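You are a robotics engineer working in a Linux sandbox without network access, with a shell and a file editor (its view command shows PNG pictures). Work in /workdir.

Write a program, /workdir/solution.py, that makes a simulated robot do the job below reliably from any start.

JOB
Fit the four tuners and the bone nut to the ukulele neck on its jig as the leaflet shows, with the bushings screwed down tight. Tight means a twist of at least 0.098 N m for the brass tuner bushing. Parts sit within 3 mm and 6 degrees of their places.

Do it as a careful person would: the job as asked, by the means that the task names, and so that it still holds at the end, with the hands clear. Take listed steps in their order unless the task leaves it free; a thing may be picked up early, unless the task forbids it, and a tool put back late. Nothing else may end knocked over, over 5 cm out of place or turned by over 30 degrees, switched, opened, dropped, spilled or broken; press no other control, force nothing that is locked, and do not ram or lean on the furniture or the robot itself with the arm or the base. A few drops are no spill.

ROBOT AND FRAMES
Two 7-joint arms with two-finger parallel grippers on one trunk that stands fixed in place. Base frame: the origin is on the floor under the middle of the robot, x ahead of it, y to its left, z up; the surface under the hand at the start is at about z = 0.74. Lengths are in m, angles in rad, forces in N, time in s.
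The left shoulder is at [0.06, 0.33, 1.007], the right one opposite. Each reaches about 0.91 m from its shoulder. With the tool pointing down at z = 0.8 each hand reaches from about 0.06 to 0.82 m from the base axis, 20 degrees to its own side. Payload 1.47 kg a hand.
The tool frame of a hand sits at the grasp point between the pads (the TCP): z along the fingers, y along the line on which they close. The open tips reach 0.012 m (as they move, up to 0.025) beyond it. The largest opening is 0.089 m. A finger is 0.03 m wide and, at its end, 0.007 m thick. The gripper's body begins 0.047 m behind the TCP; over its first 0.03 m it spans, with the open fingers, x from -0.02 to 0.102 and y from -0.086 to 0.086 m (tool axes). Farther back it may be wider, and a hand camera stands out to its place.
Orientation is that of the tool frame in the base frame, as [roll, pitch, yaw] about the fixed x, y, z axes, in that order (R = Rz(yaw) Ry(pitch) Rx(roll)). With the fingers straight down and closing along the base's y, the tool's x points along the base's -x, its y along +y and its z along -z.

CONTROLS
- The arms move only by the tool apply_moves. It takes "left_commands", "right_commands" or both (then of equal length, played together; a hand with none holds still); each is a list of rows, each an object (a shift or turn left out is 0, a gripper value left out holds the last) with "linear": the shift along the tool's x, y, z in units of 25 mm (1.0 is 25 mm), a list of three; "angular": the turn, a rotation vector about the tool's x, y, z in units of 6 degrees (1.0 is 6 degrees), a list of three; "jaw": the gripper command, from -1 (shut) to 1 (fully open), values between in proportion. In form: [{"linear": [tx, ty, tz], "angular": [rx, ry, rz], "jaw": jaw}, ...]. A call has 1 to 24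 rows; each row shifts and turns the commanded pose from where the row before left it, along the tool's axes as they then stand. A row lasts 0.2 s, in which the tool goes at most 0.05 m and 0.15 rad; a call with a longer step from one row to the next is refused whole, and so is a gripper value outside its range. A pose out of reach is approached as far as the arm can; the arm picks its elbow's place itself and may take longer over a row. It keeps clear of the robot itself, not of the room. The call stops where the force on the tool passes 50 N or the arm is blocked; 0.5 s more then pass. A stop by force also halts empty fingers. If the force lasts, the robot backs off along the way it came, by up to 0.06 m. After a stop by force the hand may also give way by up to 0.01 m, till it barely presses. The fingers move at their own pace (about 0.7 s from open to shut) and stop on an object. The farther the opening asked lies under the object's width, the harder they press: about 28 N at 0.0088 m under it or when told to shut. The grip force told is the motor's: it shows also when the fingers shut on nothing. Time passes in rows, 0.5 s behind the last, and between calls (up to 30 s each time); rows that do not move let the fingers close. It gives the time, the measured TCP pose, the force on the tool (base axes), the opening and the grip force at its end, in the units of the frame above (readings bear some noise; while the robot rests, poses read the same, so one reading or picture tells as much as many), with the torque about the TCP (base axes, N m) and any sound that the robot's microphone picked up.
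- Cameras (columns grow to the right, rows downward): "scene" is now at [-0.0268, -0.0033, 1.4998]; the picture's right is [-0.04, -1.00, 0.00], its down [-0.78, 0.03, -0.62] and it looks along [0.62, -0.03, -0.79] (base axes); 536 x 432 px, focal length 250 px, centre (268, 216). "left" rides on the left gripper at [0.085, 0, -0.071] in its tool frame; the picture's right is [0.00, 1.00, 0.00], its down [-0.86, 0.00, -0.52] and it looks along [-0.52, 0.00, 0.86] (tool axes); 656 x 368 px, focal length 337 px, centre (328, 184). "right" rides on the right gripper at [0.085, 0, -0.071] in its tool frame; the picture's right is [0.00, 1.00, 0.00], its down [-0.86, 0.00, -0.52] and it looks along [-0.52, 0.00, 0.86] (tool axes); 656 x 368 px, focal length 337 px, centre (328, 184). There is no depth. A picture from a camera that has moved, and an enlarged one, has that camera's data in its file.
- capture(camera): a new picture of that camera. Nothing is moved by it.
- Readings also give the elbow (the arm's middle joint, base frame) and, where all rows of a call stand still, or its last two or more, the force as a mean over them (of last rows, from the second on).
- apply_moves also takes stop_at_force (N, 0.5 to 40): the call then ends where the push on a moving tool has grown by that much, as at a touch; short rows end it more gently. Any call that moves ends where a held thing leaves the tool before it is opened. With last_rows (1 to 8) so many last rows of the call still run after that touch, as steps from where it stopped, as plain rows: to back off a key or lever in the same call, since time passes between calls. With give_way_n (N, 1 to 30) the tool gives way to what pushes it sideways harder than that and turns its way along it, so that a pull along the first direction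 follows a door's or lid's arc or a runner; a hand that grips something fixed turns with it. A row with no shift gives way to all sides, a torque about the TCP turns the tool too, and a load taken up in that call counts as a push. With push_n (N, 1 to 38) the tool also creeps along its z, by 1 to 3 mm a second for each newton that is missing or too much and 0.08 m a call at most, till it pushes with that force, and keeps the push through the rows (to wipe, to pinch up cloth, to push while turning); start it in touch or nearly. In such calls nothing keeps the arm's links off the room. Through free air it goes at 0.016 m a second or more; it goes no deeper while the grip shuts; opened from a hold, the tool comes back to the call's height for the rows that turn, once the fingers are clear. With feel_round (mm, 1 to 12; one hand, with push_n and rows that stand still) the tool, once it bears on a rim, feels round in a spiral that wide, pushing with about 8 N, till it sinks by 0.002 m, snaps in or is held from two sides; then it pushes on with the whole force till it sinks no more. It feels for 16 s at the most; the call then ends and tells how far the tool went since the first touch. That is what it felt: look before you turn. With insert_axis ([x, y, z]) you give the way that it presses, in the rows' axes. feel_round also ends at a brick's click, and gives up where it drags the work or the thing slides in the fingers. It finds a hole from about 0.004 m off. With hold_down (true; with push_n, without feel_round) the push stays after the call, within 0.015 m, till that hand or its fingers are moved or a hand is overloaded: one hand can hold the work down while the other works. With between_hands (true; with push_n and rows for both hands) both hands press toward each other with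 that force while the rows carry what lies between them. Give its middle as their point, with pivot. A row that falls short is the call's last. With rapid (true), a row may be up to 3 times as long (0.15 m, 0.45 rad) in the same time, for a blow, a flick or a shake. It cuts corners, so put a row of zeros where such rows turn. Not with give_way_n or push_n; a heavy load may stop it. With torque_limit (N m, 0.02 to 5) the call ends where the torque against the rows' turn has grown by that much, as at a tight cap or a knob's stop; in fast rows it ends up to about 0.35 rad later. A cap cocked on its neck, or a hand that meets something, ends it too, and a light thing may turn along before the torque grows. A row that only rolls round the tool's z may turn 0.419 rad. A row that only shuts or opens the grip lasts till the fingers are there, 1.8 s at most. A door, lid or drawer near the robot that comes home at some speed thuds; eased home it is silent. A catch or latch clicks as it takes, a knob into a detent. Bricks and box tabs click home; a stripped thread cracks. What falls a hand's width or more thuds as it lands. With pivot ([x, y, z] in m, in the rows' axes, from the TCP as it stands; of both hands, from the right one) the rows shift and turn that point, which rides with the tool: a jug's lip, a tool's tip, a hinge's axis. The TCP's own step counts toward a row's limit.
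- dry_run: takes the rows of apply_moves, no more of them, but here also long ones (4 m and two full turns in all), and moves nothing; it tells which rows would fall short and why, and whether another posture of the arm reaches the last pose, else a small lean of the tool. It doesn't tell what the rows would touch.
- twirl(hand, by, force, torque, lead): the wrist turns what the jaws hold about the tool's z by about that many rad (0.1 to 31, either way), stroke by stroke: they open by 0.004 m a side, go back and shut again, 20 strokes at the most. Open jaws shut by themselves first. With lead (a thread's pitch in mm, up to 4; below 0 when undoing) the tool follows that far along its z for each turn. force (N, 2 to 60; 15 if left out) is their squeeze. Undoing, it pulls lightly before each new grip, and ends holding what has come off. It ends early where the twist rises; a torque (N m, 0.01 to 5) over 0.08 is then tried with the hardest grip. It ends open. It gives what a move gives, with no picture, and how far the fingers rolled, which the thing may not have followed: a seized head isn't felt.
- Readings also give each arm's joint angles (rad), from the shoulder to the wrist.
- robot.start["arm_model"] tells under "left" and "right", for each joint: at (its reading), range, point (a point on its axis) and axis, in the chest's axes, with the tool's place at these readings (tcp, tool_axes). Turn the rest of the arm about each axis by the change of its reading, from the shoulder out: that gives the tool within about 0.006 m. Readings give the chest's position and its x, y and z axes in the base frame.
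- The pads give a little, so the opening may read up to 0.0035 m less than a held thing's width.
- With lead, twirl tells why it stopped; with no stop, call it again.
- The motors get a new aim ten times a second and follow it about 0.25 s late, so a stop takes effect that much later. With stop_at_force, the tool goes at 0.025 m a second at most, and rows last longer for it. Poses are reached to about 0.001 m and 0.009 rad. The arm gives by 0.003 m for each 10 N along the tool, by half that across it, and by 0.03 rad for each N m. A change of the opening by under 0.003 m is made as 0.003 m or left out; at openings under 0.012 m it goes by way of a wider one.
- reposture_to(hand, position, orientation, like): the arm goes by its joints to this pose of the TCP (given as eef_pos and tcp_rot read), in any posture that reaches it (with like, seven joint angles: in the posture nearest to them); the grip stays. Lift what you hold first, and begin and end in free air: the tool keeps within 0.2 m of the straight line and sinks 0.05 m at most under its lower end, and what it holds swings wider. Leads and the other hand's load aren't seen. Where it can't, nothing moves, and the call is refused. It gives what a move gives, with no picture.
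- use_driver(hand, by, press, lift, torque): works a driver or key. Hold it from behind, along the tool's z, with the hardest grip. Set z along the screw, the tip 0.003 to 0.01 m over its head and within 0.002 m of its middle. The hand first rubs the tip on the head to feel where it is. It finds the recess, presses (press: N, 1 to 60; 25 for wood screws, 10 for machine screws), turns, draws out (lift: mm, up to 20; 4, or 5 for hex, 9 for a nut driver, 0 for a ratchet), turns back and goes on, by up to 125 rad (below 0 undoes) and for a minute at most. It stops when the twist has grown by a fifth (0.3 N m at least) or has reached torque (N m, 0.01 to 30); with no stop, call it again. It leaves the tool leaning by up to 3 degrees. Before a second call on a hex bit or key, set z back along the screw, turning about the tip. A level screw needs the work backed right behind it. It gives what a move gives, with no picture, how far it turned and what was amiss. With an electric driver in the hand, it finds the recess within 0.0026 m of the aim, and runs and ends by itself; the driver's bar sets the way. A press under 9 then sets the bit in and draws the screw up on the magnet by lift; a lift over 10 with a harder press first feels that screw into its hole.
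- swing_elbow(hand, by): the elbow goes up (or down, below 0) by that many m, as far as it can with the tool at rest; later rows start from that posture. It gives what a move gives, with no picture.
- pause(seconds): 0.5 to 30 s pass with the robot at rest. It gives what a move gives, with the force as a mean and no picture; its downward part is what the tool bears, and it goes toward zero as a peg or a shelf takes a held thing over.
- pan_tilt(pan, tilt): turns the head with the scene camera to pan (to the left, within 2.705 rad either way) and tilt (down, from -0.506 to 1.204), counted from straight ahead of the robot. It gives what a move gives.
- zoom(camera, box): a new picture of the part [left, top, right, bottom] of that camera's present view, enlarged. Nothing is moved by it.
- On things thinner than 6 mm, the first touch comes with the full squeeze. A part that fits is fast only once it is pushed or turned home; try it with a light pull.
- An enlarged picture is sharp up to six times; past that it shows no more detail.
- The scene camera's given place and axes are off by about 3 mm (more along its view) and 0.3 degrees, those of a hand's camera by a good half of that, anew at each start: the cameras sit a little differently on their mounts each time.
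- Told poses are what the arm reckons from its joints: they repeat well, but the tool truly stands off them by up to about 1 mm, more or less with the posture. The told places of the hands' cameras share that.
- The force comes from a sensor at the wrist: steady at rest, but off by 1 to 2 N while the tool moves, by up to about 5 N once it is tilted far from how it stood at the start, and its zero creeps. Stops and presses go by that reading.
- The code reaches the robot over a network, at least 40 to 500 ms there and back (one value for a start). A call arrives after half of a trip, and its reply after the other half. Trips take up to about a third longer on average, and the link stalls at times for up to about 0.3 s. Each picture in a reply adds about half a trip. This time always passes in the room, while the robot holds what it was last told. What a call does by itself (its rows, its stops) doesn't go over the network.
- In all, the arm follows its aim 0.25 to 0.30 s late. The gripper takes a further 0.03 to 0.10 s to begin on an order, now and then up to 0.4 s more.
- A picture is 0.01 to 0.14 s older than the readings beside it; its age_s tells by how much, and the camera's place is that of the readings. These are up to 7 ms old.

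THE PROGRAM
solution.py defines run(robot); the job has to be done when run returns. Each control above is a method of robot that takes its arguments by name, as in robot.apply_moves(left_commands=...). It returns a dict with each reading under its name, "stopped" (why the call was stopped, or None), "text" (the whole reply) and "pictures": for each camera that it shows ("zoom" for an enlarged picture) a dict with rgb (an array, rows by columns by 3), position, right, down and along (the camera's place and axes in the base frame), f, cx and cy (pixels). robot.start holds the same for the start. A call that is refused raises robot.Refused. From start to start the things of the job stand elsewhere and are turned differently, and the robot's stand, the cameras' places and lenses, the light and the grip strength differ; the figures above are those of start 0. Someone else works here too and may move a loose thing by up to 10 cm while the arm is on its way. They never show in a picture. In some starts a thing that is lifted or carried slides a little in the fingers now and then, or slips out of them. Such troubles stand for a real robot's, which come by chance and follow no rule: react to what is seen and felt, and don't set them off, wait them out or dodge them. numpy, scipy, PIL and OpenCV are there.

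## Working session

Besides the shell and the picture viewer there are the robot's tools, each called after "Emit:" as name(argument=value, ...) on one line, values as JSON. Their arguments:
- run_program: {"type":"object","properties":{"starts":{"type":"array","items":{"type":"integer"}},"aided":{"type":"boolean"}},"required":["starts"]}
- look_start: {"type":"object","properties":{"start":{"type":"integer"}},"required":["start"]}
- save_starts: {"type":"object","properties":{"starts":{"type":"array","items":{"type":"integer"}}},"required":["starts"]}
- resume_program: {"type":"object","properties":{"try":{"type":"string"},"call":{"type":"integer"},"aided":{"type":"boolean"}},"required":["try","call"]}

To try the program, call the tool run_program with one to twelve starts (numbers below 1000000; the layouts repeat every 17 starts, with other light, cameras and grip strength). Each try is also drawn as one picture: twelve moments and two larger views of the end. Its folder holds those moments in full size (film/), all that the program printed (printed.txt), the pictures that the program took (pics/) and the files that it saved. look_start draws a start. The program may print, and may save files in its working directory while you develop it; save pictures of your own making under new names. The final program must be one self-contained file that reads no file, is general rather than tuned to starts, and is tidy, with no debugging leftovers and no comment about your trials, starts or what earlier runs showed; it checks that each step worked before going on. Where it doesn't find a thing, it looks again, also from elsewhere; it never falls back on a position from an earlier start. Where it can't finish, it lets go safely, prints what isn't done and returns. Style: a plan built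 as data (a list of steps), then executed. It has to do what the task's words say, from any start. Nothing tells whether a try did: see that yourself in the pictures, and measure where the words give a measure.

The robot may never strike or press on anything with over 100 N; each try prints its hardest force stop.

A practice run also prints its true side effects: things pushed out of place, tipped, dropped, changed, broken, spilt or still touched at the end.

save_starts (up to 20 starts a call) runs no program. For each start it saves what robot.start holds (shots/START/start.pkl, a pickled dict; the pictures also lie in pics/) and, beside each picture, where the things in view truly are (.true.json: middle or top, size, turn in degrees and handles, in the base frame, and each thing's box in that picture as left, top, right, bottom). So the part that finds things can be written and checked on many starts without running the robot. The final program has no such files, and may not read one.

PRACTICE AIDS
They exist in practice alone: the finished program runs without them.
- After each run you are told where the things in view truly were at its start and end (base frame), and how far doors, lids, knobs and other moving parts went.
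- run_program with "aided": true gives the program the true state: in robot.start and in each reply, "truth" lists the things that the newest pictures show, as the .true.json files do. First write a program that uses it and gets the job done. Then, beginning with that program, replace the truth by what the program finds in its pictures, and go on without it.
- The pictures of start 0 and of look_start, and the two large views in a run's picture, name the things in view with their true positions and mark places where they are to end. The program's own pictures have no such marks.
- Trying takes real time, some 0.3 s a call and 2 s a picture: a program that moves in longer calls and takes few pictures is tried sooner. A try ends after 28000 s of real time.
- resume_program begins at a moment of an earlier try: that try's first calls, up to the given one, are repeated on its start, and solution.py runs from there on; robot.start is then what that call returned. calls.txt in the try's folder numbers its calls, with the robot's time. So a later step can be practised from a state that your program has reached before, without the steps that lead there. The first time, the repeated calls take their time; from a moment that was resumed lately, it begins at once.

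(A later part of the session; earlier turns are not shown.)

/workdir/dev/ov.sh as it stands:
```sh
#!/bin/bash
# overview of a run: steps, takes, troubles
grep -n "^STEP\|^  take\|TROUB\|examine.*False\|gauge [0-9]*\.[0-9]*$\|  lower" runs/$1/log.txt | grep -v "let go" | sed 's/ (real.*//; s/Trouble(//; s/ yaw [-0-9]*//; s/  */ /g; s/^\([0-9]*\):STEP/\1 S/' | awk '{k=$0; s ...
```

Emit:
run_program(starts=[3,6,8,9,14,15,2,11], aided=true)

```text
start 3: the program ran to its end; ended at 2956 s after 1728 calls; force stops 0; side effects: none; picture: runs/023_start3/film.png
truly, at the start (base frame, m): ukulele tuner middle [0.558, 0.024, 0.778], turned -180.0 degrees; ukulele tuner middle [0.584, -0.076, 0.778], turned 175.0 degrees; ukulele tuner middle [0.408, -0.072, 0.76], turned -131.0 degrees; ukulele tuner middle [0.713, -0.11, 0.76], turned -127.0 degrees; ukulele neck middle [0.495, -0.037, 0.777], turned -90.0 degrees; white bone nut middle [0.626, -0.023, 0.763], turned -107.0 degrees; brass tuner bushing middle [0.697, -0.175, 0.746], turned -120.0 degrees; brass tuner bushing middle [0.618, -0.072, 0.764], turned 143.0 degrees; brass tuner bushing middle [0.633, -0.222, 0.764], turned 46.0 degrees; brass tuner bushing middle [0.679, -0.028, 0.764], turned 24.0 degrees; tuner jig board middle [0.575, -0.038, 0.755], turned -90.0 degrees; polishing cloth middle [0.544, 0.28, 0.76], its own corners [[0.553, 0.24, 0.741], [0.618, 0.3, 0.741], [0.565, 0.221, 0.765], [0.422, 0.314, 0.741]], 22% lying open; wax tin middle [0.74, 0.243, 0.76], turned -90.0 degrees; brass baseplate middle [0.5, -0.352, 0.747], turned -90.0 degrees; white spray cap middle [0.74, 0.328, 0.759], turned -90.0 degrees; ukulele neck leaflet middle [0.865, -0.052, 0.873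], turned -91.0 degrees
truly, at the end (base frame, m): ukulele tuner middle [0.584, 0.074, 0.778], turned 90.0 degrees; ukulele tuner middle [0.646, 0.074, 0.778], turned -90.0 degrees; ukulele tuner middle [0.583, 0.12, 0.778], turned 90.0 degrees; ukulele tuner middle [0.645, 0.12, 0.778], turned -90.0 degrees; ukulele neck middle [0.616, -0.037, 0.78], turned -89.0 degrees; white bone nut middle [0.616, 0.031, 0.788], turned 91.0 degrees; brass baseplate middle [0.5, -0.352, 0.747], turned -90.0 degrees; black tone knob middle [0.538, 0.522, 0.756], turned -90.0 degrees; polishing cloth middle [0.544, 0.28, 0.76], its own corners [[0.553, 0.24, 0.741], [0.618, 0.3, 0.741], [0.565, 0.221, 0.765], [0.422, 0.314, 0.741]], 22% lying open; wound coil middle [0.585, -0.342, 0.746], turned -90.0 degrees; wound coil middle [0.643, -0.342, 0.746], turned -90.0 degrees
clear the neck's place on the jig: the bushing slipped in the fingers
have the hands empty: the bushing has fallen
drop nut 1: the nut slipped in the fingers
have the hands empty: the nut has fallen
not found nut 1
drop bushing 3: the bushing slipped in the fingers
have the hands empty: the bushing has fallen
drop bushing 3: the bushing slipped in the fingers
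have the hands empty: the bushing has fallen
drop bushing 3: the bushing slipped in the fingers
have the hands empty: the bushing has fallen
stand the nut in its slot: the nut lies where no hand can grip it
stand the nut in its slot: the nut lies where no hand can grip it
stand the nut in its slot: the nut lies where no hand can grip it
stand the nut in its slot: the nut lies where no hand can grip it
stand the nut in its slot: the nut lies where no hand can grip it
stand the nut in its slot: the nut lies where no hand can grip it
stand the nut in its slot: the nut lies where no hand can grip it
gave up nut fit

start 6: the program ran to its end; ended at 1324 s after 725 calls; force stops 0; side effects: none; picture: runs/023_start6/film.png
truly, at the start (base frame, m): ukulele tuner middle [0.614, -0.001, 0.778], turned -115.0 degrees; ukulele tuner middle [0.458, -0.141, 0.76], turned -5.0 degrees; ukulele tuner middle [0.63, -0.118, 0.778], turned 4.0 degrees; ukulele tuner middle [0.755, -0.288, 0.76], turned -4.0 degrees; ukulele neck middle [0.545, -0.087, 0.777], turned -90.0 degrees; white bone nut middle [0.662, -0.292, 0.763], turned 76.0 degrees; brass tuner bushing middle [0.67, -0.139, 0.764], turned 129.0 degrees; brass tuner bushing middle [0.627, 0.052, 0.764], turned -170.0 degrees; brass tuner bushing middle [0.73, -0.034, 0.764], turned 48.0 degrees; brass tuner bushing middle [0.672, -0.184, 0.764], turned 25.0 degrees; polishing cloth middle [0.594, 0.23, 0.76], its own corners [[0.603, 0.19, 0.741], [0.668, 0.25, 0.741], [0.615, 0.171, 0.765], [0.472, 0.264, 0.741]], 22% lying open; brass baseplate middle [0.55, -0.402, 0.747], turned -90.0 degrees; tuner jig board middle [0.625, -0.088, 0.755], turned -90.0 degrees; wound coil middle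 [0.635, -0.392, 0.746], turned -90.0 degrees
truly, at the end (base frame, m): ukulele tuner middle [0.44, -0.198, 0.76], turned 76.0 degrees; ukulele tuner middle [0.45, -0.119, 0.76], turned -179.0 degrees; ukulele tuner middle [0.697, 0.024, 0.778], turned -89.0 degrees; ukulele tuner middle [0.634, 0.071, 0.778], turned 91.0 degrees; ukulele neck middle [0.545, -0.087, 0.777], turned -90.0 degrees; white bone nut middle [0.392, -0.16, 0.745], turned 120.0 degrees; brass tuner bushing middle [0.391, -0.098, 0.746], turned -90.0 degrees; brass tuner bushing middle [0.73, -0.034, 0.764], turned 48.0 degrees; tuner jig board middle [0.625, -0.088, 0.755], turned -90.0 degrees; wax tin middle [0.79, 0.193, 0.76], turned -90.0 degrees; polishing cloth middle [0.594, 0.23, 0.76], its own corners [[0.603, 0.19, 0.741], [0.668, 0.25, 0.741], [0.615, 0.171, 0.765], [0.472, 0.264, 0.741]], 22% lying open; ukulele neck leaflet middle [0.897, -0.107, 0.873], turned -89.0 degrees; lemon oil middle [0.875, 0.188, 0.778], turned -90.0 degrees; white spray cap middle [0.79, 0.278, 0.759], turned -90.0 degrees; wooden care box middle [0.869, 0.232, 0.755], turned -90.0 degrees; polish spray middle [0.875, 0.278, 0.791], turned -90.0 degrees

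start 8: the program ran to its end; ended at 1575 s after 901 calls; force stops 0; side effects: none; picture: runs/023_start8/film.png
truly, at the start (base frame, m): ukulele tuner middle [0.558, 0.073, 0.778], turned -180.0 degrees; ukulele tuner middle [0.391, 0.0, 0.76], turned 141.0 degrees; ukulele tuner middle [0.585, -0.012, 0.778], turned -96.0 degrees; ukulele tuner middle [0.622, -0.1, 0.778], turned -138.0 degrees; ukulele neck middle [0.495, 0.012, 0.777], turned -90.0 degrees; white bone nut middle [0.68, -0.193, 0.763], turned -177.0 degrees; brass tuner bushing middle [0.572, 0.172, 0.764], turned -60.0 degrees; brass tuner bushing middle [0.707, -0.061, 0.746], turned -143.0 degrees; brass tuner bushing middle [0.678, 0.036, 0.764], turned 126.0 degrees; brass tuner bushing middle [0.632, 0.062, 0.764], turned -46.0 degrees; polishing cloth middle [0.544, 0.33, 0.76], its own corners [[0.553, 0.29, 0.741], [0.618, 0.35, 0.741], [0.566, 0.271, 0.765], [0.422, 0.364, 0.741]], 22% lying open; tuner jig board middle [0.575, 0.012, 0.755], turned -90.0 degrees; brass baseplate middle [0.5, -0.302, 0.747], turned -90.0 degrees; wound coil middle [0.585, -0.293, 0.746], turned -90.0 degrees; wound coil middle [0.643, -0.293, 0.746], turned -90.0 degrees; wax tin middle [0.74, 0.292, 0.76], turned -90.0 degrees
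truly, at the end (base frame, m): ukulele tuner middle [0.647, 0.17, 0.778], turned -91.0 degrees; ukulele tuner middle [0.647, 0.124, 0.778], turned -90.0 degrees; ukulele tuner middle [0.585, 0.124, 0.778], turned 90.0 degrees; ukulele neck middle [0.615, 0.012, 0.78], turned -90.0 degrees; white bone nut middle [0.655, 0.094, 0.761], turned 16.0 degrees; brass tuner bushing middle [0.707, -0.061, 0.746], turned -143.0 degrees; brass tuner bushing middle [0.386, 0.074, 0.747], turned -2.0 degrees; brass baseplate middle [0.5, -0.302, 0.747], turned -90.0 degrees; polishing cloth middle [0.544, 0.33, 0.76], its own corners [[0.553, 0.29, 0.741], [0.618, 0.35, 0.741], [0.566, 0.271, 0.765], [0.422, 0.364, 0.741]], 22% lying open; black tone knob middle [0.538, 0.572, 0.756], turned -90.0 degrees; wound coil middle [0.585, -0.293, 0.746], turned -90.0 degrees; ceramic bar magnet middle [0.6, -0.627, 0.744], turned -90.0 degrees; wound coil middle [0.643, -0.293, 0.746], turned -90.0 degrees
drop nut 2: the nut lies where no hand can grip it
drop nut 2: the nut lies where no hand can grip it
drop nut 2: the nut lies where no hand can grip it
drop nut 2: the nut lies where no hand can grip it
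gave up nut 2
drop bushing 2: the bushing lies where no hand can grip it
stand the nut in its slot: the nut lies where no hand can grip it
stand the nut in its slot: the nut lies where no hand can grip it
stand the nut in its slot: the nut lies where no hand can grip it
stand the nut in its slot: the nut lies where no hand can grip it
gave up nut fit

start 9: the program ran to its end; ended at 2647 s after 1706 calls; force stops 0; side effects: none; picture: runs/023_start9/film.png
truly, at the start (base frame, m): ukulele tuner middle [0.558, 0.174, 0.778], turned -180.0 degrees; ukulele tuner middle [0.558, 0.099, 0.778], turned -180.0 degrees; ukulele tuner middle [0.558, 0.024, 0.778], turned -180.0 degrees; ukulele tuner middle [0.656, 0.011, 0.778], turned 106.0 degrees; ukulele neck middle [0.495, 0.113, 0.777], turned -90.0 degrees; white bone nut middle [0.634, -0.088, 0.763], turned -110.0 degrees; brass tuner bushing middle [0.656, 0.256, 0.764], turned 139.0 degrees; brass tuner bushing middle [0.695, -0.1, 0.746], turned 79.0 degrees; brass tuner bushing middle [0.603, 0.166, 0.764], turned 98.0 degrees; brass baseplate middle [0.5, -0.202, 0.747], turned -90.0 degrees; wound coil middle [0.585, -0.192, 0.746], turned -90.0 degrees; wound coil middle [0.643, -0.192, 0.746], turned -90.0 degrees; polishing cloth middle [0.544, 0.43, 0.76], its own corners [[0.553, 0.39, 0.741], [0.618, 0.45, 0.741], [0.565, 0.371, 0.765], [0.422, 0.464, 0.741]], 22% lying open; tuner jig board middle [0.575, 0.112, 0.755], turned -90.0 degrees; cream pickup cover middle [0.72, -0.197, 0.752], turned -90.0 degrees
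truly, at the end (base frame, m): ukulele tuner middle [0.584, 0.271, 0.778], turned 91.0 degrees; ukulele tuner middle [0.646, 0.225, 0.778], turned -90.0 degrees; ukulele tuner middle [0.646, 0.271, 0.778], turned -90.0 degrees; ukulele tuner middle [0.584, 0.225, 0.778], turned 90.0 degrees; ukulele neck middle [0.615, 0.114, 0.78], turned -90.0 degrees; white bone nut middle [0.342, 0.202, 0.745], turned 150.0 degrees; brass tuner bushing middle [0.385, 0.162, 0.746], turned 0.0 degrees; polishing cloth middle [0.544, 0.43, 0.76], its own corners [[0.553, 0.39, 0.741], [0.618, 0.45, 0.741], [0.565, 0.371, 0.765], [0.422, 0.464, 0.741]], 22% lying open; brass baseplate middle [0.5, -0.202, 0.747], turned -90.0 degrees; ceramic bar magnet middle [0.6, -0.527, 0.744], turned -90.0 degrees; maple spacer middle [0.65, -0.527, 0.744], turned -90.0 degrees; wound coil middle [0.585, -0.192, 0.746], turned -90.0 degrees
drop bushing 1: the bushing lies where no hand can grip it
drop bushing 1: the bushing lies where no hand can grip it
drop bushing 1: the bushing lies where no hand can grip it
stand the nut in its slot: the nut could not be taken upright
stand the nut in its slot: the nut could not be taken upright
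stand the nut in its slot: the nut could not be taken upright
stand the nut in its slot: the nut could not be taken upright
gave up nut fit

start 14: the program ran to its end; ended at 3185 s after 1759 calls; force stops 0; side effects: none; picture: runs/023_start14/film.png
truly, at the start (base frame, m): ukulele tuner middle [0.558, 0.024, 0.778], turned -180.0 degrees; ukulele tuner middle [0.579, -0.113, 0.778], turned 137.0 degrees; ukulele tuner middle [0.425, -0.11, 0.76], turned 125.0 degrees; ukulele tuner middle [0.58, -0.235, 0.778], turned -6.0 degrees; ukulele neck middle [0.495, -0.037, 0.777], turned -90.0 degrees; white bone nut middle [0.681, -0.236, 0.763], turned 170.0 degrees; brass tuner bushing middle [0.652, 0.085, 0.764], turned -42.0 degrees; brass tuner bushing middle [0.629, -0.04, 0.764], turned 123.0 degrees; brass tuner bushing middle [0.697, -0.107, 0.746], turned -136.0 degrees; brass tuner bushing middle [0.631, 0.012, 0.764], turned 38.0 degrees; polishing cloth middle [0.544, 0.28, 0.76], its own corners [[0.553, 0.24, 0.741], [0.618, 0.3, 0.741], [0.565, 0.221, 0.765], [0.422, 0.314, 0.741]], 22% lying open; brass baseplate middle [0.5, -0.352, 0.747], turned -90.0 degrees; tuner jig board middle [0.575, -0.038, 0.755], turned -90.0 degrees; wound coil middle [0.585, -0.342, 0.746], turned -90.0 degrees; wound coil middle [0.643, -0.342, 0.746], turned -90.0 degrees; wax tin middle [0.74, 0.243, 0.76], turned -90.0 degrees
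truly, at the end (base frame, m): ukulele tuner middle [0.647, 0.121, 0.778], turned -90.0 degrees; ukulele tuner middle [0.647, 0.075, 0.778], turned -90.0 degrees; ukulele tuner middle [0.585, 0.074, 0.778], turned 90.0 degrees; ukulele tuner middle [0.585, 0.12, 0.778], turned 90.0 degrees; ukulele neck middle [0.617, -0.036, 0.78], turned -90.0 degrees; white bone nut middle [0.535, 0.04, 0.763], turned -169.0 degrees; brass tuner bushing middle [0.427, 0.035, 0.746], turned -151.0 degrees; brass tuner bushing middle [0.697, -0.107, 0.746], turned -136.0 degrees; brass baseplate middle [0.5, -0.352, 0.747], turned -90.0 degrees; black tone knob middle [0.538, 0.522, 0.756], turned -90.0 degrees; polishing cloth middle [0.544, 0.28, 0.76], its own corners [[0.553, 0.24, 0.741], [0.618, 0.3, 0.741], [0.565, 0.221, 0.765], [0.422, 0.314, 0.741]], 22% lying open; wound coil middle [0.585, -0.342, 0.746], turned -90.0 degrees; wound coil middle [0.643, -0.342, 0.746], turned -90.0 degrees
clear the neck's place on the jig: the tuner slipped in the fingers
have the hands empty: the tuner has fallen
drop nut 0: the right arm fell short of a pose
drop nut 1: the nut lies where no hand can grip it
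drop nut 1: the nut lies where no hand can grip it
drop nut 1: the nut slipped in the fingers
have the hands empty: the nut has fallen
drop nut 2: the right arm fell short of a pose
have the hands empty: the nut slipped in the fingers
have the hands empty: the nut has fallen
drop nut 2: the right arm fell short of a pose
drop nut 2: the nut slipped in the fingers
have the hands empty: the nut has fallen
stand the nut in its slot: the nut lies where no hand can grip it
stand the nut in its slot: the nut lies where no hand can grip it
stand the nut in its slot: the nut lies where no hand can grip it
stand the nut in its slot: the nut slipped in the fingers
have the hands empty: the nut has fallen
gave up nut fit

start 15: the program ran to its end; ended at 2538 s after 1367 calls; force stops 0; side effects: none; picture: runs/023_start15/film.png
truly, at the start (base frame, m): ukulele tuner middle [0.558, 0.024, 0.778], turned -180.0 degrees; ukulele tuner middle [0.426, -0.136, 0.76], turned 174.0 degrees; ukulele tuner middle [0.558, -0.126, 0.778], turned -180.0 degrees; ukulele tuner middle [0.64, -0.237, 0.778], turned 100.0 degrees; ukulele neck middle [0.495, -0.037, 0.777], turned -90.0 degrees; white bone nut middle [0.685, -0.062, 0.763], turned -48.0 degrees; brass tuner bushing middle [0.634, -0.132, 0.764], turned -76.0 degrees; brass tuner bushing middle [0.621, -0.032, 0.764], turned 36.0 degrees; brass tuner bushing middle [0.676, 0.06, 0.764], turned -105.0 degrees; brass tuner bushing middle [0.563, 0.089, 0.764], turned -66.0 degrees; polishing cloth middle [0.544, 0.28, 0.76], its own corners [[0.553, 0.24, 0.741], [0.618, 0.3, 0.741], [0.565, 0.221, 0.765], [0.422, 0.314, 0.741]], 22% lying open; brass baseplate middle [0.5, -0.352, 0.747],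 turned -90.0 degrees; tuner jig board middle [0.575, -0.038, 0.755], turned -90.0 degrees; wound coil middle [0.585, -0.342, 0.746], turned -90.0 degrees; wound coil middle [0.643, -0.342, 0.746], turned -90.0 degrees; wax tin middle [0.74, 0.243, 0.76], turned -90.0 degrees
truly, at the end (base frame, m): ukulele tuner middle [0.646, 0.12, 0.778], turned -91.0 degrees; ukulele tuner middle [0.584, 0.075, 0.778], turned 90.0 degrees; ukulele tuner middle [0.646, 0.075, 0.778], turned -90.0 degrees; ukulele tuner middle [0.584, 0.121, 0.778], turned 89.0 degrees; ukulele neck middle [0.62, -0.037, 0.78], turned -88.0 degrees; brass tuner bushing middle [0.39, 0.008, 0.747], turned 85.0 degrees; brass baseplate middle [0.5, -0.352, 0.747], turned -90.0 degrees; black tone knob middle [0.538, 0.522, 0.756], turned -90.0 degrees; polishing cloth middle [0.544, 0.28, 0.76], its own corners [[0.553, 0.24, 0.741], [0.618, 0.3, 0.741], [0.565, 0.221, 0.765], [0.422, 0.314, 0.741]], 22% lying open; wound coil middle [0.585, -0.342, 0.746], turned -90.0 degrees; wound coil middle [0.643, -0.342, 0.746], turned -90.0 degrees
lay the neck over the posts: the neck slipped in the fingers
have the hands empty: the neck has fallen
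not found nut 1
drop bushing 2: the bushing does not lie as was thought
stand the nut in its slot: the nut lies where no hand can grip it
stand the nut in its slot: the nut lies where no hand can grip it
stand the nut in its slot: the nut lies where no hand can grip it
stand the nut in its slot: the nut lies where no hand can grip it
gave up nut fit

start 2: the program ran to its end; ended at 3514 s after 1786 calls; force stops 0; side effects: none; picture: runs/023_start2/film.png
truly, at the start (base frame, m): ukulele tuner middle [0.558, 0.074, 0.778], turned -180.0 degrees; ukulele tuner middle [0.403, 0.004, 0.76], turned 76.0 degrees; ukulele tuner middle [0.573, -0.086, 0.778], turned -145.0 degrees; ukulele tuner middle [0.606, 0.077, 0.778], turned -16.0 degrees; ukulele neck middle [0.495, 0.013, 0.777], turned -90.0 degrees; white bone nut middle [0.698, 0.073, 0.745], turned -166.0 degrees; brass tuner bushing middle [0.63, -0.108, 0.764], turned 28.0 degrees; brass tuner bushing middle [0.61, -0.03, 0.764], turned 58.0 degrees; brass tuner bushing middle [0.673, -0.123, 0.764], turned -7.0 degrees; brass tuner bushing middle [0.596, -0.179, 0.764], turned 105.0 degrees; polishing cloth middle [0.544, 0.33, 0.76], its own corners [[0.553, 0.29, 0.741], [0.618, 0.35, 0.741], [0.565, 0.271, 0.765], [0.422, 0.364, 0.741]], 22% lying open; brass baseplate middle [0.5, -0.302, 0.747], turned -90.0 degrees; tuner jig board middle [0.575, 0.012, 0.755], turned -90.0 degrees; wound coil middle [0.585, -0.292, 0.746], turned -90.0 degrees; wound coil middle [0.643, -0.292, 0.746], turned -90.0 degrees; wax tin middle [0.74, 0.293, 0.76], turned -90.0 degrees
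truly, at the end (base frame, m): ukulele tuner middle [0.584, 0.124, 0.778], turned 91.0 degrees; ukulele tuner middle [0.646, 0.171, 0.778], turned -90.0 degrees; ukulele tuner middle [0.646, 0.125, 0.778], turned -90.0 degrees; ukulele tuner middle [0.584, 0.171, 0.778], turned 90.0 degrees; ukulele neck middle [0.616, 0.014, 0.78], turned -90.0 degrees; white bone nut middle [0.616, 0.082, 0.788], turned 90.0 degrees; brass tuner bushing middle [0.39, 0.055, 0.747], turned -26.0 degrees; brass tuner bushing middle [0.401, -0.057, 0.746], turned -119.0 degrees; brass baseplate middle [0.5, -0.302, 0.747], turned -90.0 degrees; polishing cloth middle [0.544, 0.33, 0.76], its own corners [[0.553, 0.29, 0.741], [0.618, 0.35, 0.741], [0.565, 0.271, 0.765], [0.422, 0.364, 0.741]], 22% lying open; black tone knob middle [0.538, 0.572, 0.756], turned -90.0 degrees; wound coil middle [0.585, -0.292, 0.746], turned -90.0 degrees; ceramic bar magnet middle [0.6, -0.627, 0.744], turned -90.0 degrees; wound coil middle [0.643, -0.292, 0.746], turned -90.0 degrees
last bushing: the bushing lies where no hand can grip it
last bushing: the bushing lies where no hand can grip it
last bushing: the bushing lies where no hand can grip it
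stand the nut in its slot: the nut lies where no hand can grip it
stand the nut in its slot: the nut lies where no hand can grip it
stand the nut in its slot: no loose nut was found
stand the nut in its slot: no loose nut was found
gave up nut fit

start 11: the program ran to its end; ended at 2690 s after 1577 calls; force stops 0; side effects: none; picture: runs/023_start11/film.png
truly, at the start (base frame, m): ukulele tuner middle [0.473, -0.043, 0.76], turned 64.0 degrees; ukulele tuner middle [0.603, -0.138, 0.778], turned 10.0 degrees; ukulele tuner middle [0.62, 0.044, 0.778], turned -45.0 degrees; ukulele tuner middle [0.691, -0.115, 0.778], turned 77.0 degrees; ukulele neck middle [0.545, -0.037, 0.777], turned -90.0 degrees; white bone nut middle [0.734, -0.018, 0.763], turned -34.0 degrees; brass tuner bushing middle [0.719, 0.058, 0.764], turned -74.0 degrees; brass tuner bushing middle [0.665, -0.034, 0.764], turned 142.0 degrees; brass tuner bushing middle [0.685, 0.009, 0.764], turned 75.0 degrees; brass tuner bushing middle [0.724, -0.24, 0.764], turned -83.0 degrees; polishing cloth middle [0.594, 0.28, 0.76], its own corners [[0.603, 0.24, 0.741], [0.668, 0.3, 0.741], [0.615, 0.221, 0.765], [0.472, 0.314, 0.741]], 22% lying open; brass baseplate middle [0.55, -0.352, 0.747], turned -90.0 degrees; tuner jig board middle [0.625, -0.038, 0.755], turned -90.0 degrees; wound coil middle [0.635, -0.342, 0.746], turned -90.0 degrees; wound coil middle [0.693, -0.342, 0.746], turned -90.0 degrees; wax tin middle [0.79, 0.243, 0.76], turned -90.0 degrees
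truly, at the end (base frame, m): ukulele tuner middle [0.696, 0.12, 0.778], turned -90.0 degrees; ukulele tuner middle [0.634, 0.074, 0.778], turned 91.0 degrees; ukulele tuner middle [0.634, 0.12, 0.778], turned 91.0 degrees; ukulele tuner middle [0.696, 0.074, 0.778], turned -90.0 degrees; ukulele neck middle [0.665, -0.038, 0.78], turned -90.0 degrees; white bone nut middle [0.664, 0.03, 0.788], turned 90.0 degrees; brass baseplate middle [0.55, -0.352, 0.747], turned -90.0 degrees; polishing cloth middle [0.594, 0.28, 0.76], its own corners [[0.603, 0.24, 0.741], [0.668, 0.3, 0.741], [0.615, 0.221, 0.765], [0.472, 0.314, 0.741]], 22% lying open; wound coil middle [0.635, -0.342, 0.746], turned -90.0 degrees
clear the neck's place on the jig: the tuner slipped in the fingers
have the hands empty: the tuner has fallen
drop nut 2: the nut slipped in the fingers
have the hands empty: the nut has fallen
drop nut 3: the right arm fell short of a pose
drop nut 3: the right arm fell short of a pose
drop nut 3: the right arm fell short of a pose
drop nut 3: the right arm fell short of a pose
have the hands empty: it found no way there; nothing moved
gave up nut 3
drop bushing 3: the bushing lies where no hand can grip it
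drop bushing 3: the bushing lies where no hand can grip it
drop bushing 3: the bushing was not gripped as meant
last bushing: the bushing lies where no hand can grip it
last bushing: the bushing lies where no hand can grip it
last bushing: the bushing lies where no hand can grip it
last bushing: the bushing lies where no hand can grip it
gave up last bushing
```

```bash
cd /workdir; dev/ov.sh 023_start6 | tail -42
```

```text
310: take nut [ 663. -292.3 758. ] tilt 0 by right cost 3.5 w 6 o 14 lean 0 off 0 bite 6.3 then [ 0. 26.99]
341 S stand tuner 1 in its pocket
342: take tuner [ 631.9 -132.3 757.7] tilt 0 by right cost 8.1 w 20 o 28 lean 0 off -0 bite 1.7 then None
368: lower -0.5 [0.2,0.0,-0.5,-0.6,0.1,-0.4]
374 S stand tuner 2 in its pocket
375: take tuner [422.6 -31.3 739.7] tilt 0 by left cost 8.1 w 20 o 28 lean 0 off -0 bite 1.8 then None
406: lower -0.3 [0.6,-0.3,-0.3,-0.8,-0.1,-0.2]
412 S clear the neck's place on the jig
413: take tuner [683.9 23.2 758. ] tilt 0 by left cost 2.0 w 5.8 o 14 lean 0 off 0 bite 10.7 then [ 0. 43.68]
444 S stand tuner 1 in its pocket
445: take tuner [429.2 -25.7 739.7] tilt 0 by left cost 8.1 w 20 o 28 lean 0 off 0 bite 1.7 then None
472: lower -0.4 [0.3,-0.1,-0.4,-0.5,-0.1,0.0]
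478 S stand tuner 3 in its pocket
479: take tuner [ 457.8 -155. 739.7] tilt 0 by right cost 8.1 w 20 o 28 lean 0 off 0 bite 1.7 then None
510: lower -0.2 [0.5,0.2,-0.2,0.1,0.9,-0.1]
516 S clear the neck's place on the jig
517: take tuner [682.3 23.1 758. ] tilt 0 by right cost 2.0 w 5.8 o 14 lean 0 off 0 bite 10.8 then [ 0. 43.68]
547: take tuner [682. 68.7 758. ] tilt 0 by left cost 2.0 w 5.8 o 14 lean 0 off -0 bite 10.7 then [ 0. 43.68]
576 S stand tuner 1 in its pocket
577: take tuner [445.4 -28.4 739.7] tilt 0 by left cost 8.1 w 20 o 28 lean 0 off -0 bite 1.8 then None
606: lower 3.0 [-0.9,-0.1,3.0,-0.9,0.1,0.1]
614: lower -0.0 [-0.2,0.2,-0.0,-0.9,0.1,0.1]
620 S stand tuner 2 in its pocket
621: take tuner [ 459.3 -106.8 739.7] tilt 0 by left cost 8.1 w 20 o 28 lean 0 off 0 bite 1.7 then None
650: lower -0.2 [-0.3,-0.4,-0.2,-1.7,-0.5,-0.1]
656 S clear the neck's place on the jig
657: take tuner [648.7 23.4 758. ] tilt 0 by left cost 2.0 w 5.8 o 14 lean 0 off 0 bite 10.7 then [ 0. 43.68]
687 S stand tuner 3 in its pocket
688: take tuner [448.2 -38.7 739.7] tilt 0 by left cost 8.1 w 20 o 28 lean 0 off 0 bite 1.8 then None
718: lower -0.4 [0.3,0.0,-0.4,0.2,-0.2,-0.1]
724 S stand tuner 4 in its pocket
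725: take tuner [ 754.8 -302.9 739.7] tilt 0 by right cost 2.0 w 5.8 o 14 lean 0 off 0 bite 10.7 then [ 0. 43.68]
756: take tuner [425.3 -49.3 739.7] tilt 0 by right cost 8.1 w 20 o 28 lean 0 off 0 bite 1.8 then None
785: lower -0.2 [-0.3,-0.6,-0.2,-0.9,0.9,0.1]
791 S clear the neck's place on the jig
792: take tuner [682.1 23.2 758. ] tilt 0 by right cost 2.0 w 5.8 o 14 lean 0 off 0 bite 10.7 then [ 0. 43.68]
822: take tuner [647.2 23.1 758. ] tilt 0 by right cost 2.0 w 5.8 o 14 lean 0 off -0 bite 10.7 then [ 0. 43.68]
852: take tuner [681.7 70. 758. ] tilt 0 by left cost 2.0 w 5.8 o 14 lean 0 off -0 bite 10.8 then [ 0. 43.68]
886 S stand tuner 1 in its pocket
887: take tuner [443.1 -26.3 739.7] tilt 0 by left cost 8.1 w 20 o 28 lean 0 off 0 bite 1.8 then None
918: lower 3.4 [0.6,-0.3,3.4,-1.3,-0.1,0.3]
928: lower -0.1 [0.4,-0.2,-0.1,-1.2,-0.1,0.3]
```

```bash
cd /workdir; ls; wc -l src/*.py
```

```text
dev
pics
runs
shots
solution.py
src
start0
tab.py
v
   96 src/a_geom.py
  199 src/b_shapes.py
  193 src/c_vision.py
  197 src/d_arm.py
  313 src/e_kinds.py
  170 src/f_grasp.py
  410 src/g_bench.py
  384 src/h_job.py
 1962 total
```

```bash
cd /workdir; cat src/g_bench.py
```

```text
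# ---------------------------------------------------------------- finding and moving things

BOARD = TABLE + BOARD_HEIGHT
TRAVEL_LEVEL = TABLE + 75
SEARCH_SPAN = np.array([300, 450])
PARTS = [TUNER_KIND, BUSHING_KIND, NUT_KIND]

# A thing in a hand: its pose in the tool frame, the opening, and the tool's pose when it was taken.
Load = namedtuple('Load', 'thing held width origin')


def level_hold(goal, held):
    """The tool's pose, with the fingers straight down, that brings a held thing to a goal."""
    pose = tool((0, 0, 0), lean_and_yaw(goal @ inv(held))[1])
    return frame((goal - pose @ held)[:3, 3]) @ pose


def backed(pose, distance):
    return pose @ frame(-distance * Z)


class Bench:
    """The two arms, and what is known of the things on the table."""

    def __init__(self, robot):
        readings = dict(robot.start)
        self.arms = [Arm(robot, side, readings) for side in ('left', 'right')]
        scene = robot.start['pictures']['scene']
        axes = np.c_[scene['right'], scene['down'], scene['along']]
        self.overview = View('scene', scene, frame(np.multiply(scene['position'], 1000), axes))
        self.jig = self.clutter = None
        self.things, self.misses = [], []
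        self.calibrated = self.surveyed = False

    @property
    def middle(self):
        return moved(self.jig, (-40, -135, 0))

    def other(self, arm):
        return next(other for other in self.arms if other is not arm)

    def of_kind(self, kind):
        return [thing for thing in self.things if thing.kind is kind]

    def has_neck(self):
        return any(neck.fixed for neck in self.of_kind(NECK_KIND))

    def bodies(self, *without):
        held = [arm.load.thing for arm in self.arms if arm.load]
        jig = [] if self.jig is None else [(JIG_BULK, self.jig)]
        return jig + [thing.body for thing in self.things if thing not in (*without, *held)]

    def ground(self, *without):
        """What a hand has to keep clear of."""
        return Ground(self.bodies(*without), self.clutter)

    def footing(self, *without):
        """What a thing may rest on or lie behind; low clutter might be the thing itself."""
        tall = np.where(self.clutter > TABLE + CLUTTER_HEIGHT + 1, self.clutter, np.float32(TABLE))
        return Ground(self.bodies(*without), tall)

    def move_jig(self, pose):
        for thing in self.things:
            if thing.fixed:
                thing.pose = pose @ inv(self.jig) @ thing.pose
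        self.jig = pose

    def lose(self, thing, why):
        self.things.remove(thing)
        self.surveyed = False
        raise Trouble(f'the {thing.kind.name} {why}')

    def doubt(self, thing, why):
        """Give up on a step, and see how the thing lies now."""
        if not self.examine(thing):
            self.lose(thing, why)
        raise Trouble(f'the {thing.kind.name} {why}')

    # -- ways through the air

    def travel(self, arm, goal, opening=None):
        """Go up, across and down to a pose, with the other arm out of the way."""
        self.park(self.other(arm))
        self.fly(arm, goal, opening)

    def fly(self, arm, goal, opening=None):
        bulk = hand_points(max(arm.opening, opening or 0))
        if arm.load:
            bulk = np.vstack([bulk, moved(arm.load.held, arm.load.thing.body[0].points)])

        def high(pose):
            return raised(pose, max(0, TRAVEL_LEVEL - moved(pose, bulk)[:, 2].min()))

        def erect(pose):
            lean, yaw = lean_and_yaw(pose)
            plumb = high(tool(pose[:3, 3], yaw))
            return plumb if norm(lean) > 0.5 and arm.reaches(plumb) else high(pose)

        if high(arm.aim)[2, 3] > arm.aim[2, 3] + 3:
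            arm.move(high(arm.aim), 25)
        if arm.cramped:
            arm.shift(80 * Z)
            arm.straighten(arm.home)
        ground, start, end = self.ground(), erect(arm.aim), erect(goal)
        hub = np.array([450, 100 * arm.sign, max(start[2, 3], end[2, 3], 900)])
        first, second, turn = frame(hub, start[:3, :3]), frame(hub, end[:3, :3]), arm.wrist_turn(end)
        routes = [line(start, end, turn=turn), line(start, first) + line(first, second, turn=turn) + line(second, end)]
        routes = [[high(pose) for pose in line(arm.aim, start) + route + line(end, high(goal))] for route in routes]
        route = max(routes, key=lambda route: min(5, *(ground.room(moved(pose, bulk), 6) for pose in route)))
        arm.play(route + line(high(goal), goal, 20), opening)
        if np.greater(apart(arm.pose, goal), (8, 0.1)).any():
            arm.aim, arm.cramped = arm.pose, True
            raise Trouble(f'the {arm.side} arm fell short of a pose')

    def park(self, arm):
        if not arm.parked:
            self.fly(arm, arm.home, WIDE_OPEN)
            arm.straighten(arm.home)
            arm.parked = True

    # -- looking

    def set_up(self):
        """Bring both arms into a known posture and calibrate their cameras against the table."""
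        for arm in self.arms:
            arm.straighten(tool((420, 200 * arm.sign, 1080), 0.1 * arm.sign))
        for arm in self.arms:
            for x, y in [(340, 170), (380, 120), (420, 220)]:
                arm.move(tool((x, y * arm.sign, 960), 0, 0.45))
                if arm.calibrate():
                    break
            arm.play(line(arm.aim, tool((420, 200 * arm.sign, 1080), 0.1 * arm.sign)), WIDE_OPEN)
        self.calibrated = True

    def find_jig(self):
        """Find the jig by its blue plate, or by the neck once that lies over it."""
        kind, level = (NECK_KIND, BOARD + NECK_SEAT) if self.has_neck() else (PLATE_KIND, BOARD)
        flat = Ground(heights=np.full(MAP_SIZE, level, np.float32))
        for x, y, z in [(420, 200, 1080), (500, 150, 1060), (460, 300, 1100)]:
            views = []
            for arm in self.arms:
                self.fly(arm, tool((x, y * arm.sign, z), 0.1 * arm.sign), WIDE_OPEN)
                views.append(arm.look(moved(arm.pose, 300 * Z), 1000))
            marks = detect(views, kind, flat, np.array([600, 50, BOARD]), SEARCH_SPAN, 8)
            jigs = [fit_level(views, JIG, upright((*m.pose[:2, 3], BOARD), heading(m.pose[:3, 0]) + half), 5)
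                    for m in marks[:3] for half in (0, PI)]
            if jigs and (best := max(jigs, key=lambda m: m.score)).score > (0.3 if self.has_neck() else 0.45):
                return self.move_jig(best.pose)
        raise Trouble('the jig was not found')

    def scan(self, aside, ahead):
        """Pictures of the table round the jig, from in front and from behind, by both hands."""
        views = []
        for arm in sorted(self.arms, key=lambda arm: arm.parked):
            for x, bearing in [(ahead - 140, 0.1 * arm.sign), (ahead + 110, PI)]:
                pose = lookout((*self.middle[:2] + (x, aside * arm.sign), 1115), 0, bearing, 0.26)
                if arm.reaches(pose):
                    self.travel(arm, pose, WIDE_OPEN)
                    views += [arm.look(moved(pose @ arm.mount, (0, y, 300)), 139) for y in (-98, 0, 98)]
        return views

    def survey(self):
        """Find the jig and all that is loose; for what is missing, look from more places."""
        spurned = []
        for aside, ahead in [(135, 0), (70, -50), (300, -30), (200, 40)]:
            if self.jig is None:
                self.find_jig()
            views = self.scan(aside, ahead)
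            match = register(views, self.jig, self.bodies()[1:])
            if match.score < 0.35:
                self.find_jig()
                match = register(views, self.jig, self.bodies()[1:])
            self.move_jig(match.pose)
            self.recognise(views, spurned)
            if all(len(self.of_kind(kind)) == kind.total for kind in [NECK_KIND, *PARTS]):
                break
        self.surveyed = True

    def recognise(self, views, spurned):
        """Keep the things that still lie where they did, and search the pictures for the others."""
        if self.clutter is None:
            hide([self.overview, *views], self.bodies())
            self.clutter = clutter([self.overview, *views], self.middle)
        for kinds in ([NECK_KIND], PARTS):
            for thing in [t for t in self.things if t.kind in kinds and not t.fixed]:
                if not self.lies_still(views, thing):
                    self.things.remove(thing)
            for kind in [kind for kind in kinds if len(self.of_kind(kind)) < kind.total]:
                hide(views, self.bodies())
                tries = 20 if kind is NECK_KIND else 140
                self.confirm(kind, detect(views, kind, self.footing(), self.middle, SEARCH_SPAN, tries), spurned)
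        hide(views, self.bodies())
        self.clutter = np.minimum(self.clutter, clutter(views, self.middle))

    def lies_still(self, views, thing):
        """False if pictures show that a thing is no longer where it was."""
        near = [view for view in views if view.shows(thing.middle, 10)]
        if not near:
            return True
        hide(near, self.bodies(thing))
        match = fit_level(near, thing.kind.shape, thing.pose, 2)
        return match.score > 0.8 * thing.kind.least_score and apart(match.pose, thing.pose)[0] < 2.5

    def confirm(self, kind, matches, spurned):
        """Look closely at the likeliest matches till enough things of a kind are known."""
        looks = kind.total + 4
        for match in matches:
            if len(self.of_kind(kind)) == kind.total or not looks or match.score < 0.6 * kind.least_score:
                return
            thing = Thing(kind, match.pose)
            middle = thing.middle
            if self.is_new(thing) and not any(k is kind and norm(spot - middle) < 8 for k, spot in spurned):
                looks -= 1
                if self.examine(thing, 1 + (match.score > 1.1 * kind.least_score)):
                    self.things.append(thing)
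                else:
                    spurned.append((kind, middle))

    def is_new(self, thing, *without):
        others = [other for other in self.things if other not in without and NECK_KIND not in (other.kind, thing.kind)]
        return not any(other.overlaps(thing) or thing.overlaps(other) for other in others)

    def look(self, arm, point, width, *without):
        """A picture round a point in which the known things, but for some, count as in the way."""
        view = arm.look(point, width)
        view.covers = self.bodies(*without)
        return view

    def glances(self, point, width, sides, *without):
        """Pairs of pictures of a spot from near by, each from another side, where nothing hides it."""
        ground, footing, hand = self.ground(*without), self.footing(*without), hand_points(WIDE_OPEN)
        rays, options, used = np.linspace(0.04, 0.4, 20)[:, None], [], []
        for arm, turn, lean, farther in product(self.arms, np.arange(8) * PI / 4 + 0.25, (0.3, 0.6), (0, 60)):
            bearing = heading(point - arm.shoulder) + arm.sign * turn
            poses = [lookout(point, 140 + width + farther, bearing, lean, aside) for aside in (-40, 40)]
            bulk = np.vstack([moved(pose, hand) for pose in poses])
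            if ground.room(bulk, 6) > 8 and bulk[:, 2].min() > TABLE + 62:
                sights = np.vstack([point + rays * ((pose @ CAMERA)[:3, 3] - point) - 5 * Z for pose in poses])
                hidden = np.mean(sights[:, 2] < footing.under(sights, 3))
                effort = 2 * arm.parked + abs(wrap(bearing - lean_and_yaw(arm.aim)[1])) / 4
                options.append((60 * hidden + 8 * lean + farther / 12 + effort, arm, bearing, poses))
        for _, arm, bearing, poses in sorted(options, key=lambda option: option[0]):
            if len(used) < sides and all(abs(wrap(bearing - other)) > 1.2 for other in used) and arm.reaches(*poses):
                used.append(bearing)
                self.travel(arm, poses[0], WIDE_OPEN)
                first = self.look(arm, point, width, *without)
                arm.move(poses[1])
                yield [first, self.look(arm, point, width, *without)]

    def examine(self, thing, sides=2):
        """Look closely at where a thing is thought to be; tells whether it was found there."""
        kind, shape, footing = thing.kind, thing.kind.shape, self.footing(thing)
        for views in self.glances(thing.middle, min(2 * shape.radius + 30, 140), sides, thing):
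            guess = fit([(v, shape) for v in views], thing.pose, (3, 3, 2), (0.1, 0.1, 0.3), pivot=shape.middle)
            matches = [judge(views, kind, guess, footing)]
            if kind is not NECK_KIND:
                matches += detect(views, kind, footing, thing.middle, 10 + 0.6 * shape.radius, 16)
            for match in sorted(matches, key=lambda m: -m.score):
                if match.score > kind.least_score and self.is_new(Thing(kind, match.pose), thing):
                    thing.pose = at_rest(views, kind, match.pose, footing)
                    return True
        return False

    # -- taking and setting down

    def take(self, arm, thing, grasp):
        """See that a thing is still there, grip it and lift it."""
        kind, held = thing.kind, inv(grasp.pose) @ thing.pose
        self.travel(arm, backed(grasp.pose, 60), min(grasp.opening + 40, WIDE_OPEN))
        view = self.look(arm, moved(thing.pose, kind.shape.middle), 2.6 * kind.shape.radius, thing)
        match = fit([(view, thing.body[0])], thing.pose, (2, 2, 0), (0, 0, 0.08), 2.5, pivot=kind.shape.middle)
        if match.score < 0.8 * kind.least_score or np.greater(apart(match.pose, thing.pose), (3, 0.15)).any():
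            self.doubt(thing, 'does not lie as was thought')
        thing.pose = match.pose
        goal = thing.pose @ inv(held)
        clear = 4 + np.clip(fingertip(grasp.opening) - moved(held, kind.shape.points)[:, 2].min(), 8, 40)
        arm.play(line(arm.aim, backed(goal, 50)) + [backed(goal, 50)] * 2, grasp.opening)
        arm.settle(backed(goal, clear))
        arm.shift(clear * goal[:3, 2], 4, stop_at_force=6)
        arm.rest()
        if (goal - arm.pose)[:3, 3] @ goal[:3, 2] > 2:
            self.give_up(arm, thing, goal, 'could not be reached by the fingers')
        arm.set_opening(0)
        if not -3.6 < arm.opening - grasp.grip.width < 2.5:
            arm.set_opening(grasp.opening)
            self.give_up(arm, thing, goal, 'was not gripped as meant')
        arm.load = Load(thing, inv(arm.pose) @ thing.pose, arm.opening, arm.pose)
        arm.shift(25 * Z, 8)

    def give_up(self, arm, thing, pose, why):
        """Draw back from a grasp that failed, and bear it in mind."""
        self.misses.append(pose)
        arm.move(backed(arm.aim, 40))
        self.doubt(thing, why)

    def demerit(self, grasp):
        """The cost of a grasp, raised where grasps much like it have failed."""
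        tips = moved(grasp.pose, 24 * Z)
        return grasp.cost + sum(25 for miss in self.misses if norm(moved(miss, 24 * Z) - tips) < 8
                                and abs(miss[:3, 1] @ grasp.pose[:3, 1]) > np.cos(12 * DEG))

    def release(self, arm, gap):
        """Open the fingers a little and draw them back."""
        load, arm.load = arm.load, None
        load.thing.pose = arm.pose @ load.held
        arm.set_opening(load.width + 2 * gap)
        arm.move(backed(arm.aim, 45), 12)

    def set_down(self, arm, pose):
        self.travel(arm, raised(pose, 10))
        arm.shift(-16 * Z, 2, stop_at_force=3)
        thing = arm.load.thing
        self.release(arm, 7)
        if not self.examine(thing):
            self.lose(thing, 'did not stay where it was set down')

    def free_place(self, arm, thing, held, pitch, height):
        """A pose of the tool for setting a thing down on the bare table in front of the jig, or None."""
        ground, hand = self.ground(thing), body_points(40)
        patch = np.vstack([disc(radius) for radius in (5, 18, 31, 44)])
        spots = self.middle[:2] + grid((-175, -190, -205, -235), range(-190, 191, 20))
        spots = spots[ground.under(spots[:, None] + patch, 6).max(1) < TABLE + 1]
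        handy = moved(self.jig, (-230, -90, 0))[:2]
        for spot in sorted(spots, key=lambda spot: norm(spot - handy)):
            options = []
            for yaw in heading(self.jig[:3, 0]) + np.arange(12) * PI / 6:
                pose = tool((0, 0, TABLE + height), yaw, pitch)
                pose[:2, 3] = spot - moved(pose @ held, thing.kind.shape.middle)[:2]
                if ground.room(moved(pose, hand), 6) > 4 and arm.reaches(pose, raised(pose, 70)):
                    options.append(pose)
            if options:
                return min(options, key=lambda pose: abs(arm.solve(pose)) @ (0, 0, 0, 0, 1.5, 0, 1))
        return None

    def carry_aside(self, thing):
        """Take a thing to the table in front of the jig and set it down as near upright as may be."""
        ground, placeless = self.ground(thing), set()
        for grasp in sorted(turning_grasps(thing, ground), key=self.demerit):
            for arm in self.reaching(grasp.pose):
                if (arm, grasp.sequel[0]) in placeless:
                    continue
                place = self.free_place(arm, thing, inv(grasp.pose) @ thing.pose, *grasp.sequel)
                placeless.add((arm, grasp.sequel[0]))
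                if place is not None:
                    self.take(arm, thing, grasp)
                    return self.set_down(arm, place)
        thing.snags += 1
        if thing.snags > 1:
            self.drag_clear(thing)
        self.doubt(thing, 'lies where no hand can grip it')

    def drag_clear(self, thing):
        """Draw a thing out of a tight spot with the fingertips."""
        for pose, way in drags(thing, self.ground(thing)):
            for arm in self.reaching(pose, frame(way) @ pose):
                self.travel(arm, raised(pose, 40), 0)
                arm.settle(raised(pose, 6))
                arm.shift(-9 * Z, 1.5, stop_at_force=3)
                arm.shift(way, 1.5, push_n=3)
                arm.shift(45 * Z, 12)
                thing.pose = frame(way / 2) @ thing.pose
                return

    def rest_neck(self, neck):
        """Put the neck back on its two rests beside the pocket plate."""
        rest = self.jig @ frame(NECK_REST)
        arm = next((arm for arm in self.arms if arm.load), None) or self.fetch(neck, [rest])[0]
        self.set_down(arm, level_hold(rest, arm.load.held))

    def reaching(self, *poses):
        """The arms that can go straight in to each of the poses, the handiest first."""
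        arms = sorted(self.arms, key=lambda arm: norm(poses[0][:3, 3] - arm.shoulder) + 80 * arm.parked)
        return (arm for arm in arms if arm.reaches(*poses, *(backed(pose, 60) for pose in poses)))

    def fetch(self, thing, goals):
        """Take a thing upright in a hand that can bring it to one of the goals, moving or turning it
        over first if need be. Gives that arm and goal."""
        for _ in range(6):
            if tilt(thing.pose) < 2 * DEG or thing.kind is NECK_KIND:
                ground = self.ground(thing)
                options = [(grasp, goal) for goal in goals for grasp in fitting_grasps(thing, ground, goal)]
                for grasp, goal in sorted(options, key=lambda option: self.demerit(option[0])):
                    there = goal @ inv(thing.pose) @ grasp.pose
                    if ground.room(moved(there, body_points(grasp.opening)), 3) > -2:
                        for arm in self.reaching(grasp.pose, there):
                            self.take(arm, thing, grasp)
                            return arm, goal
            if thing.kind is NECK_KIND:
                break
            self.carry_aside(thing)
        raise Trouble(f'the {thing.kind.name} could not be taken upright')

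    def hands_are_empty(self):
        return not any(arm.load for arm in self.arms)

    def empty_hands(self):
        """After trouble: set down what is held; what has fallen is to be searched for."""
        arm = next(arm for arm in self.arms if arm.load)
        thing, held, _, origin = arm.load
        if arm.opening < 1:
            arm.load = None
            self.lose(thing, 'has fallen')
        if thing.kind is NECK_KIND:
            return self.rest_neck(thing)
        pitch = heading((-arm.aim[2, 2], arm.aim[2, 0]))
        height = -moved(tool((0, 0, 0), 0, pitch) @ held, thing.kind.shape.points)[:, 2].min()
        place = self.free_place(arm, thing, held, pitch, height)
        self.set_down(arm, origin if place is None else place)
```

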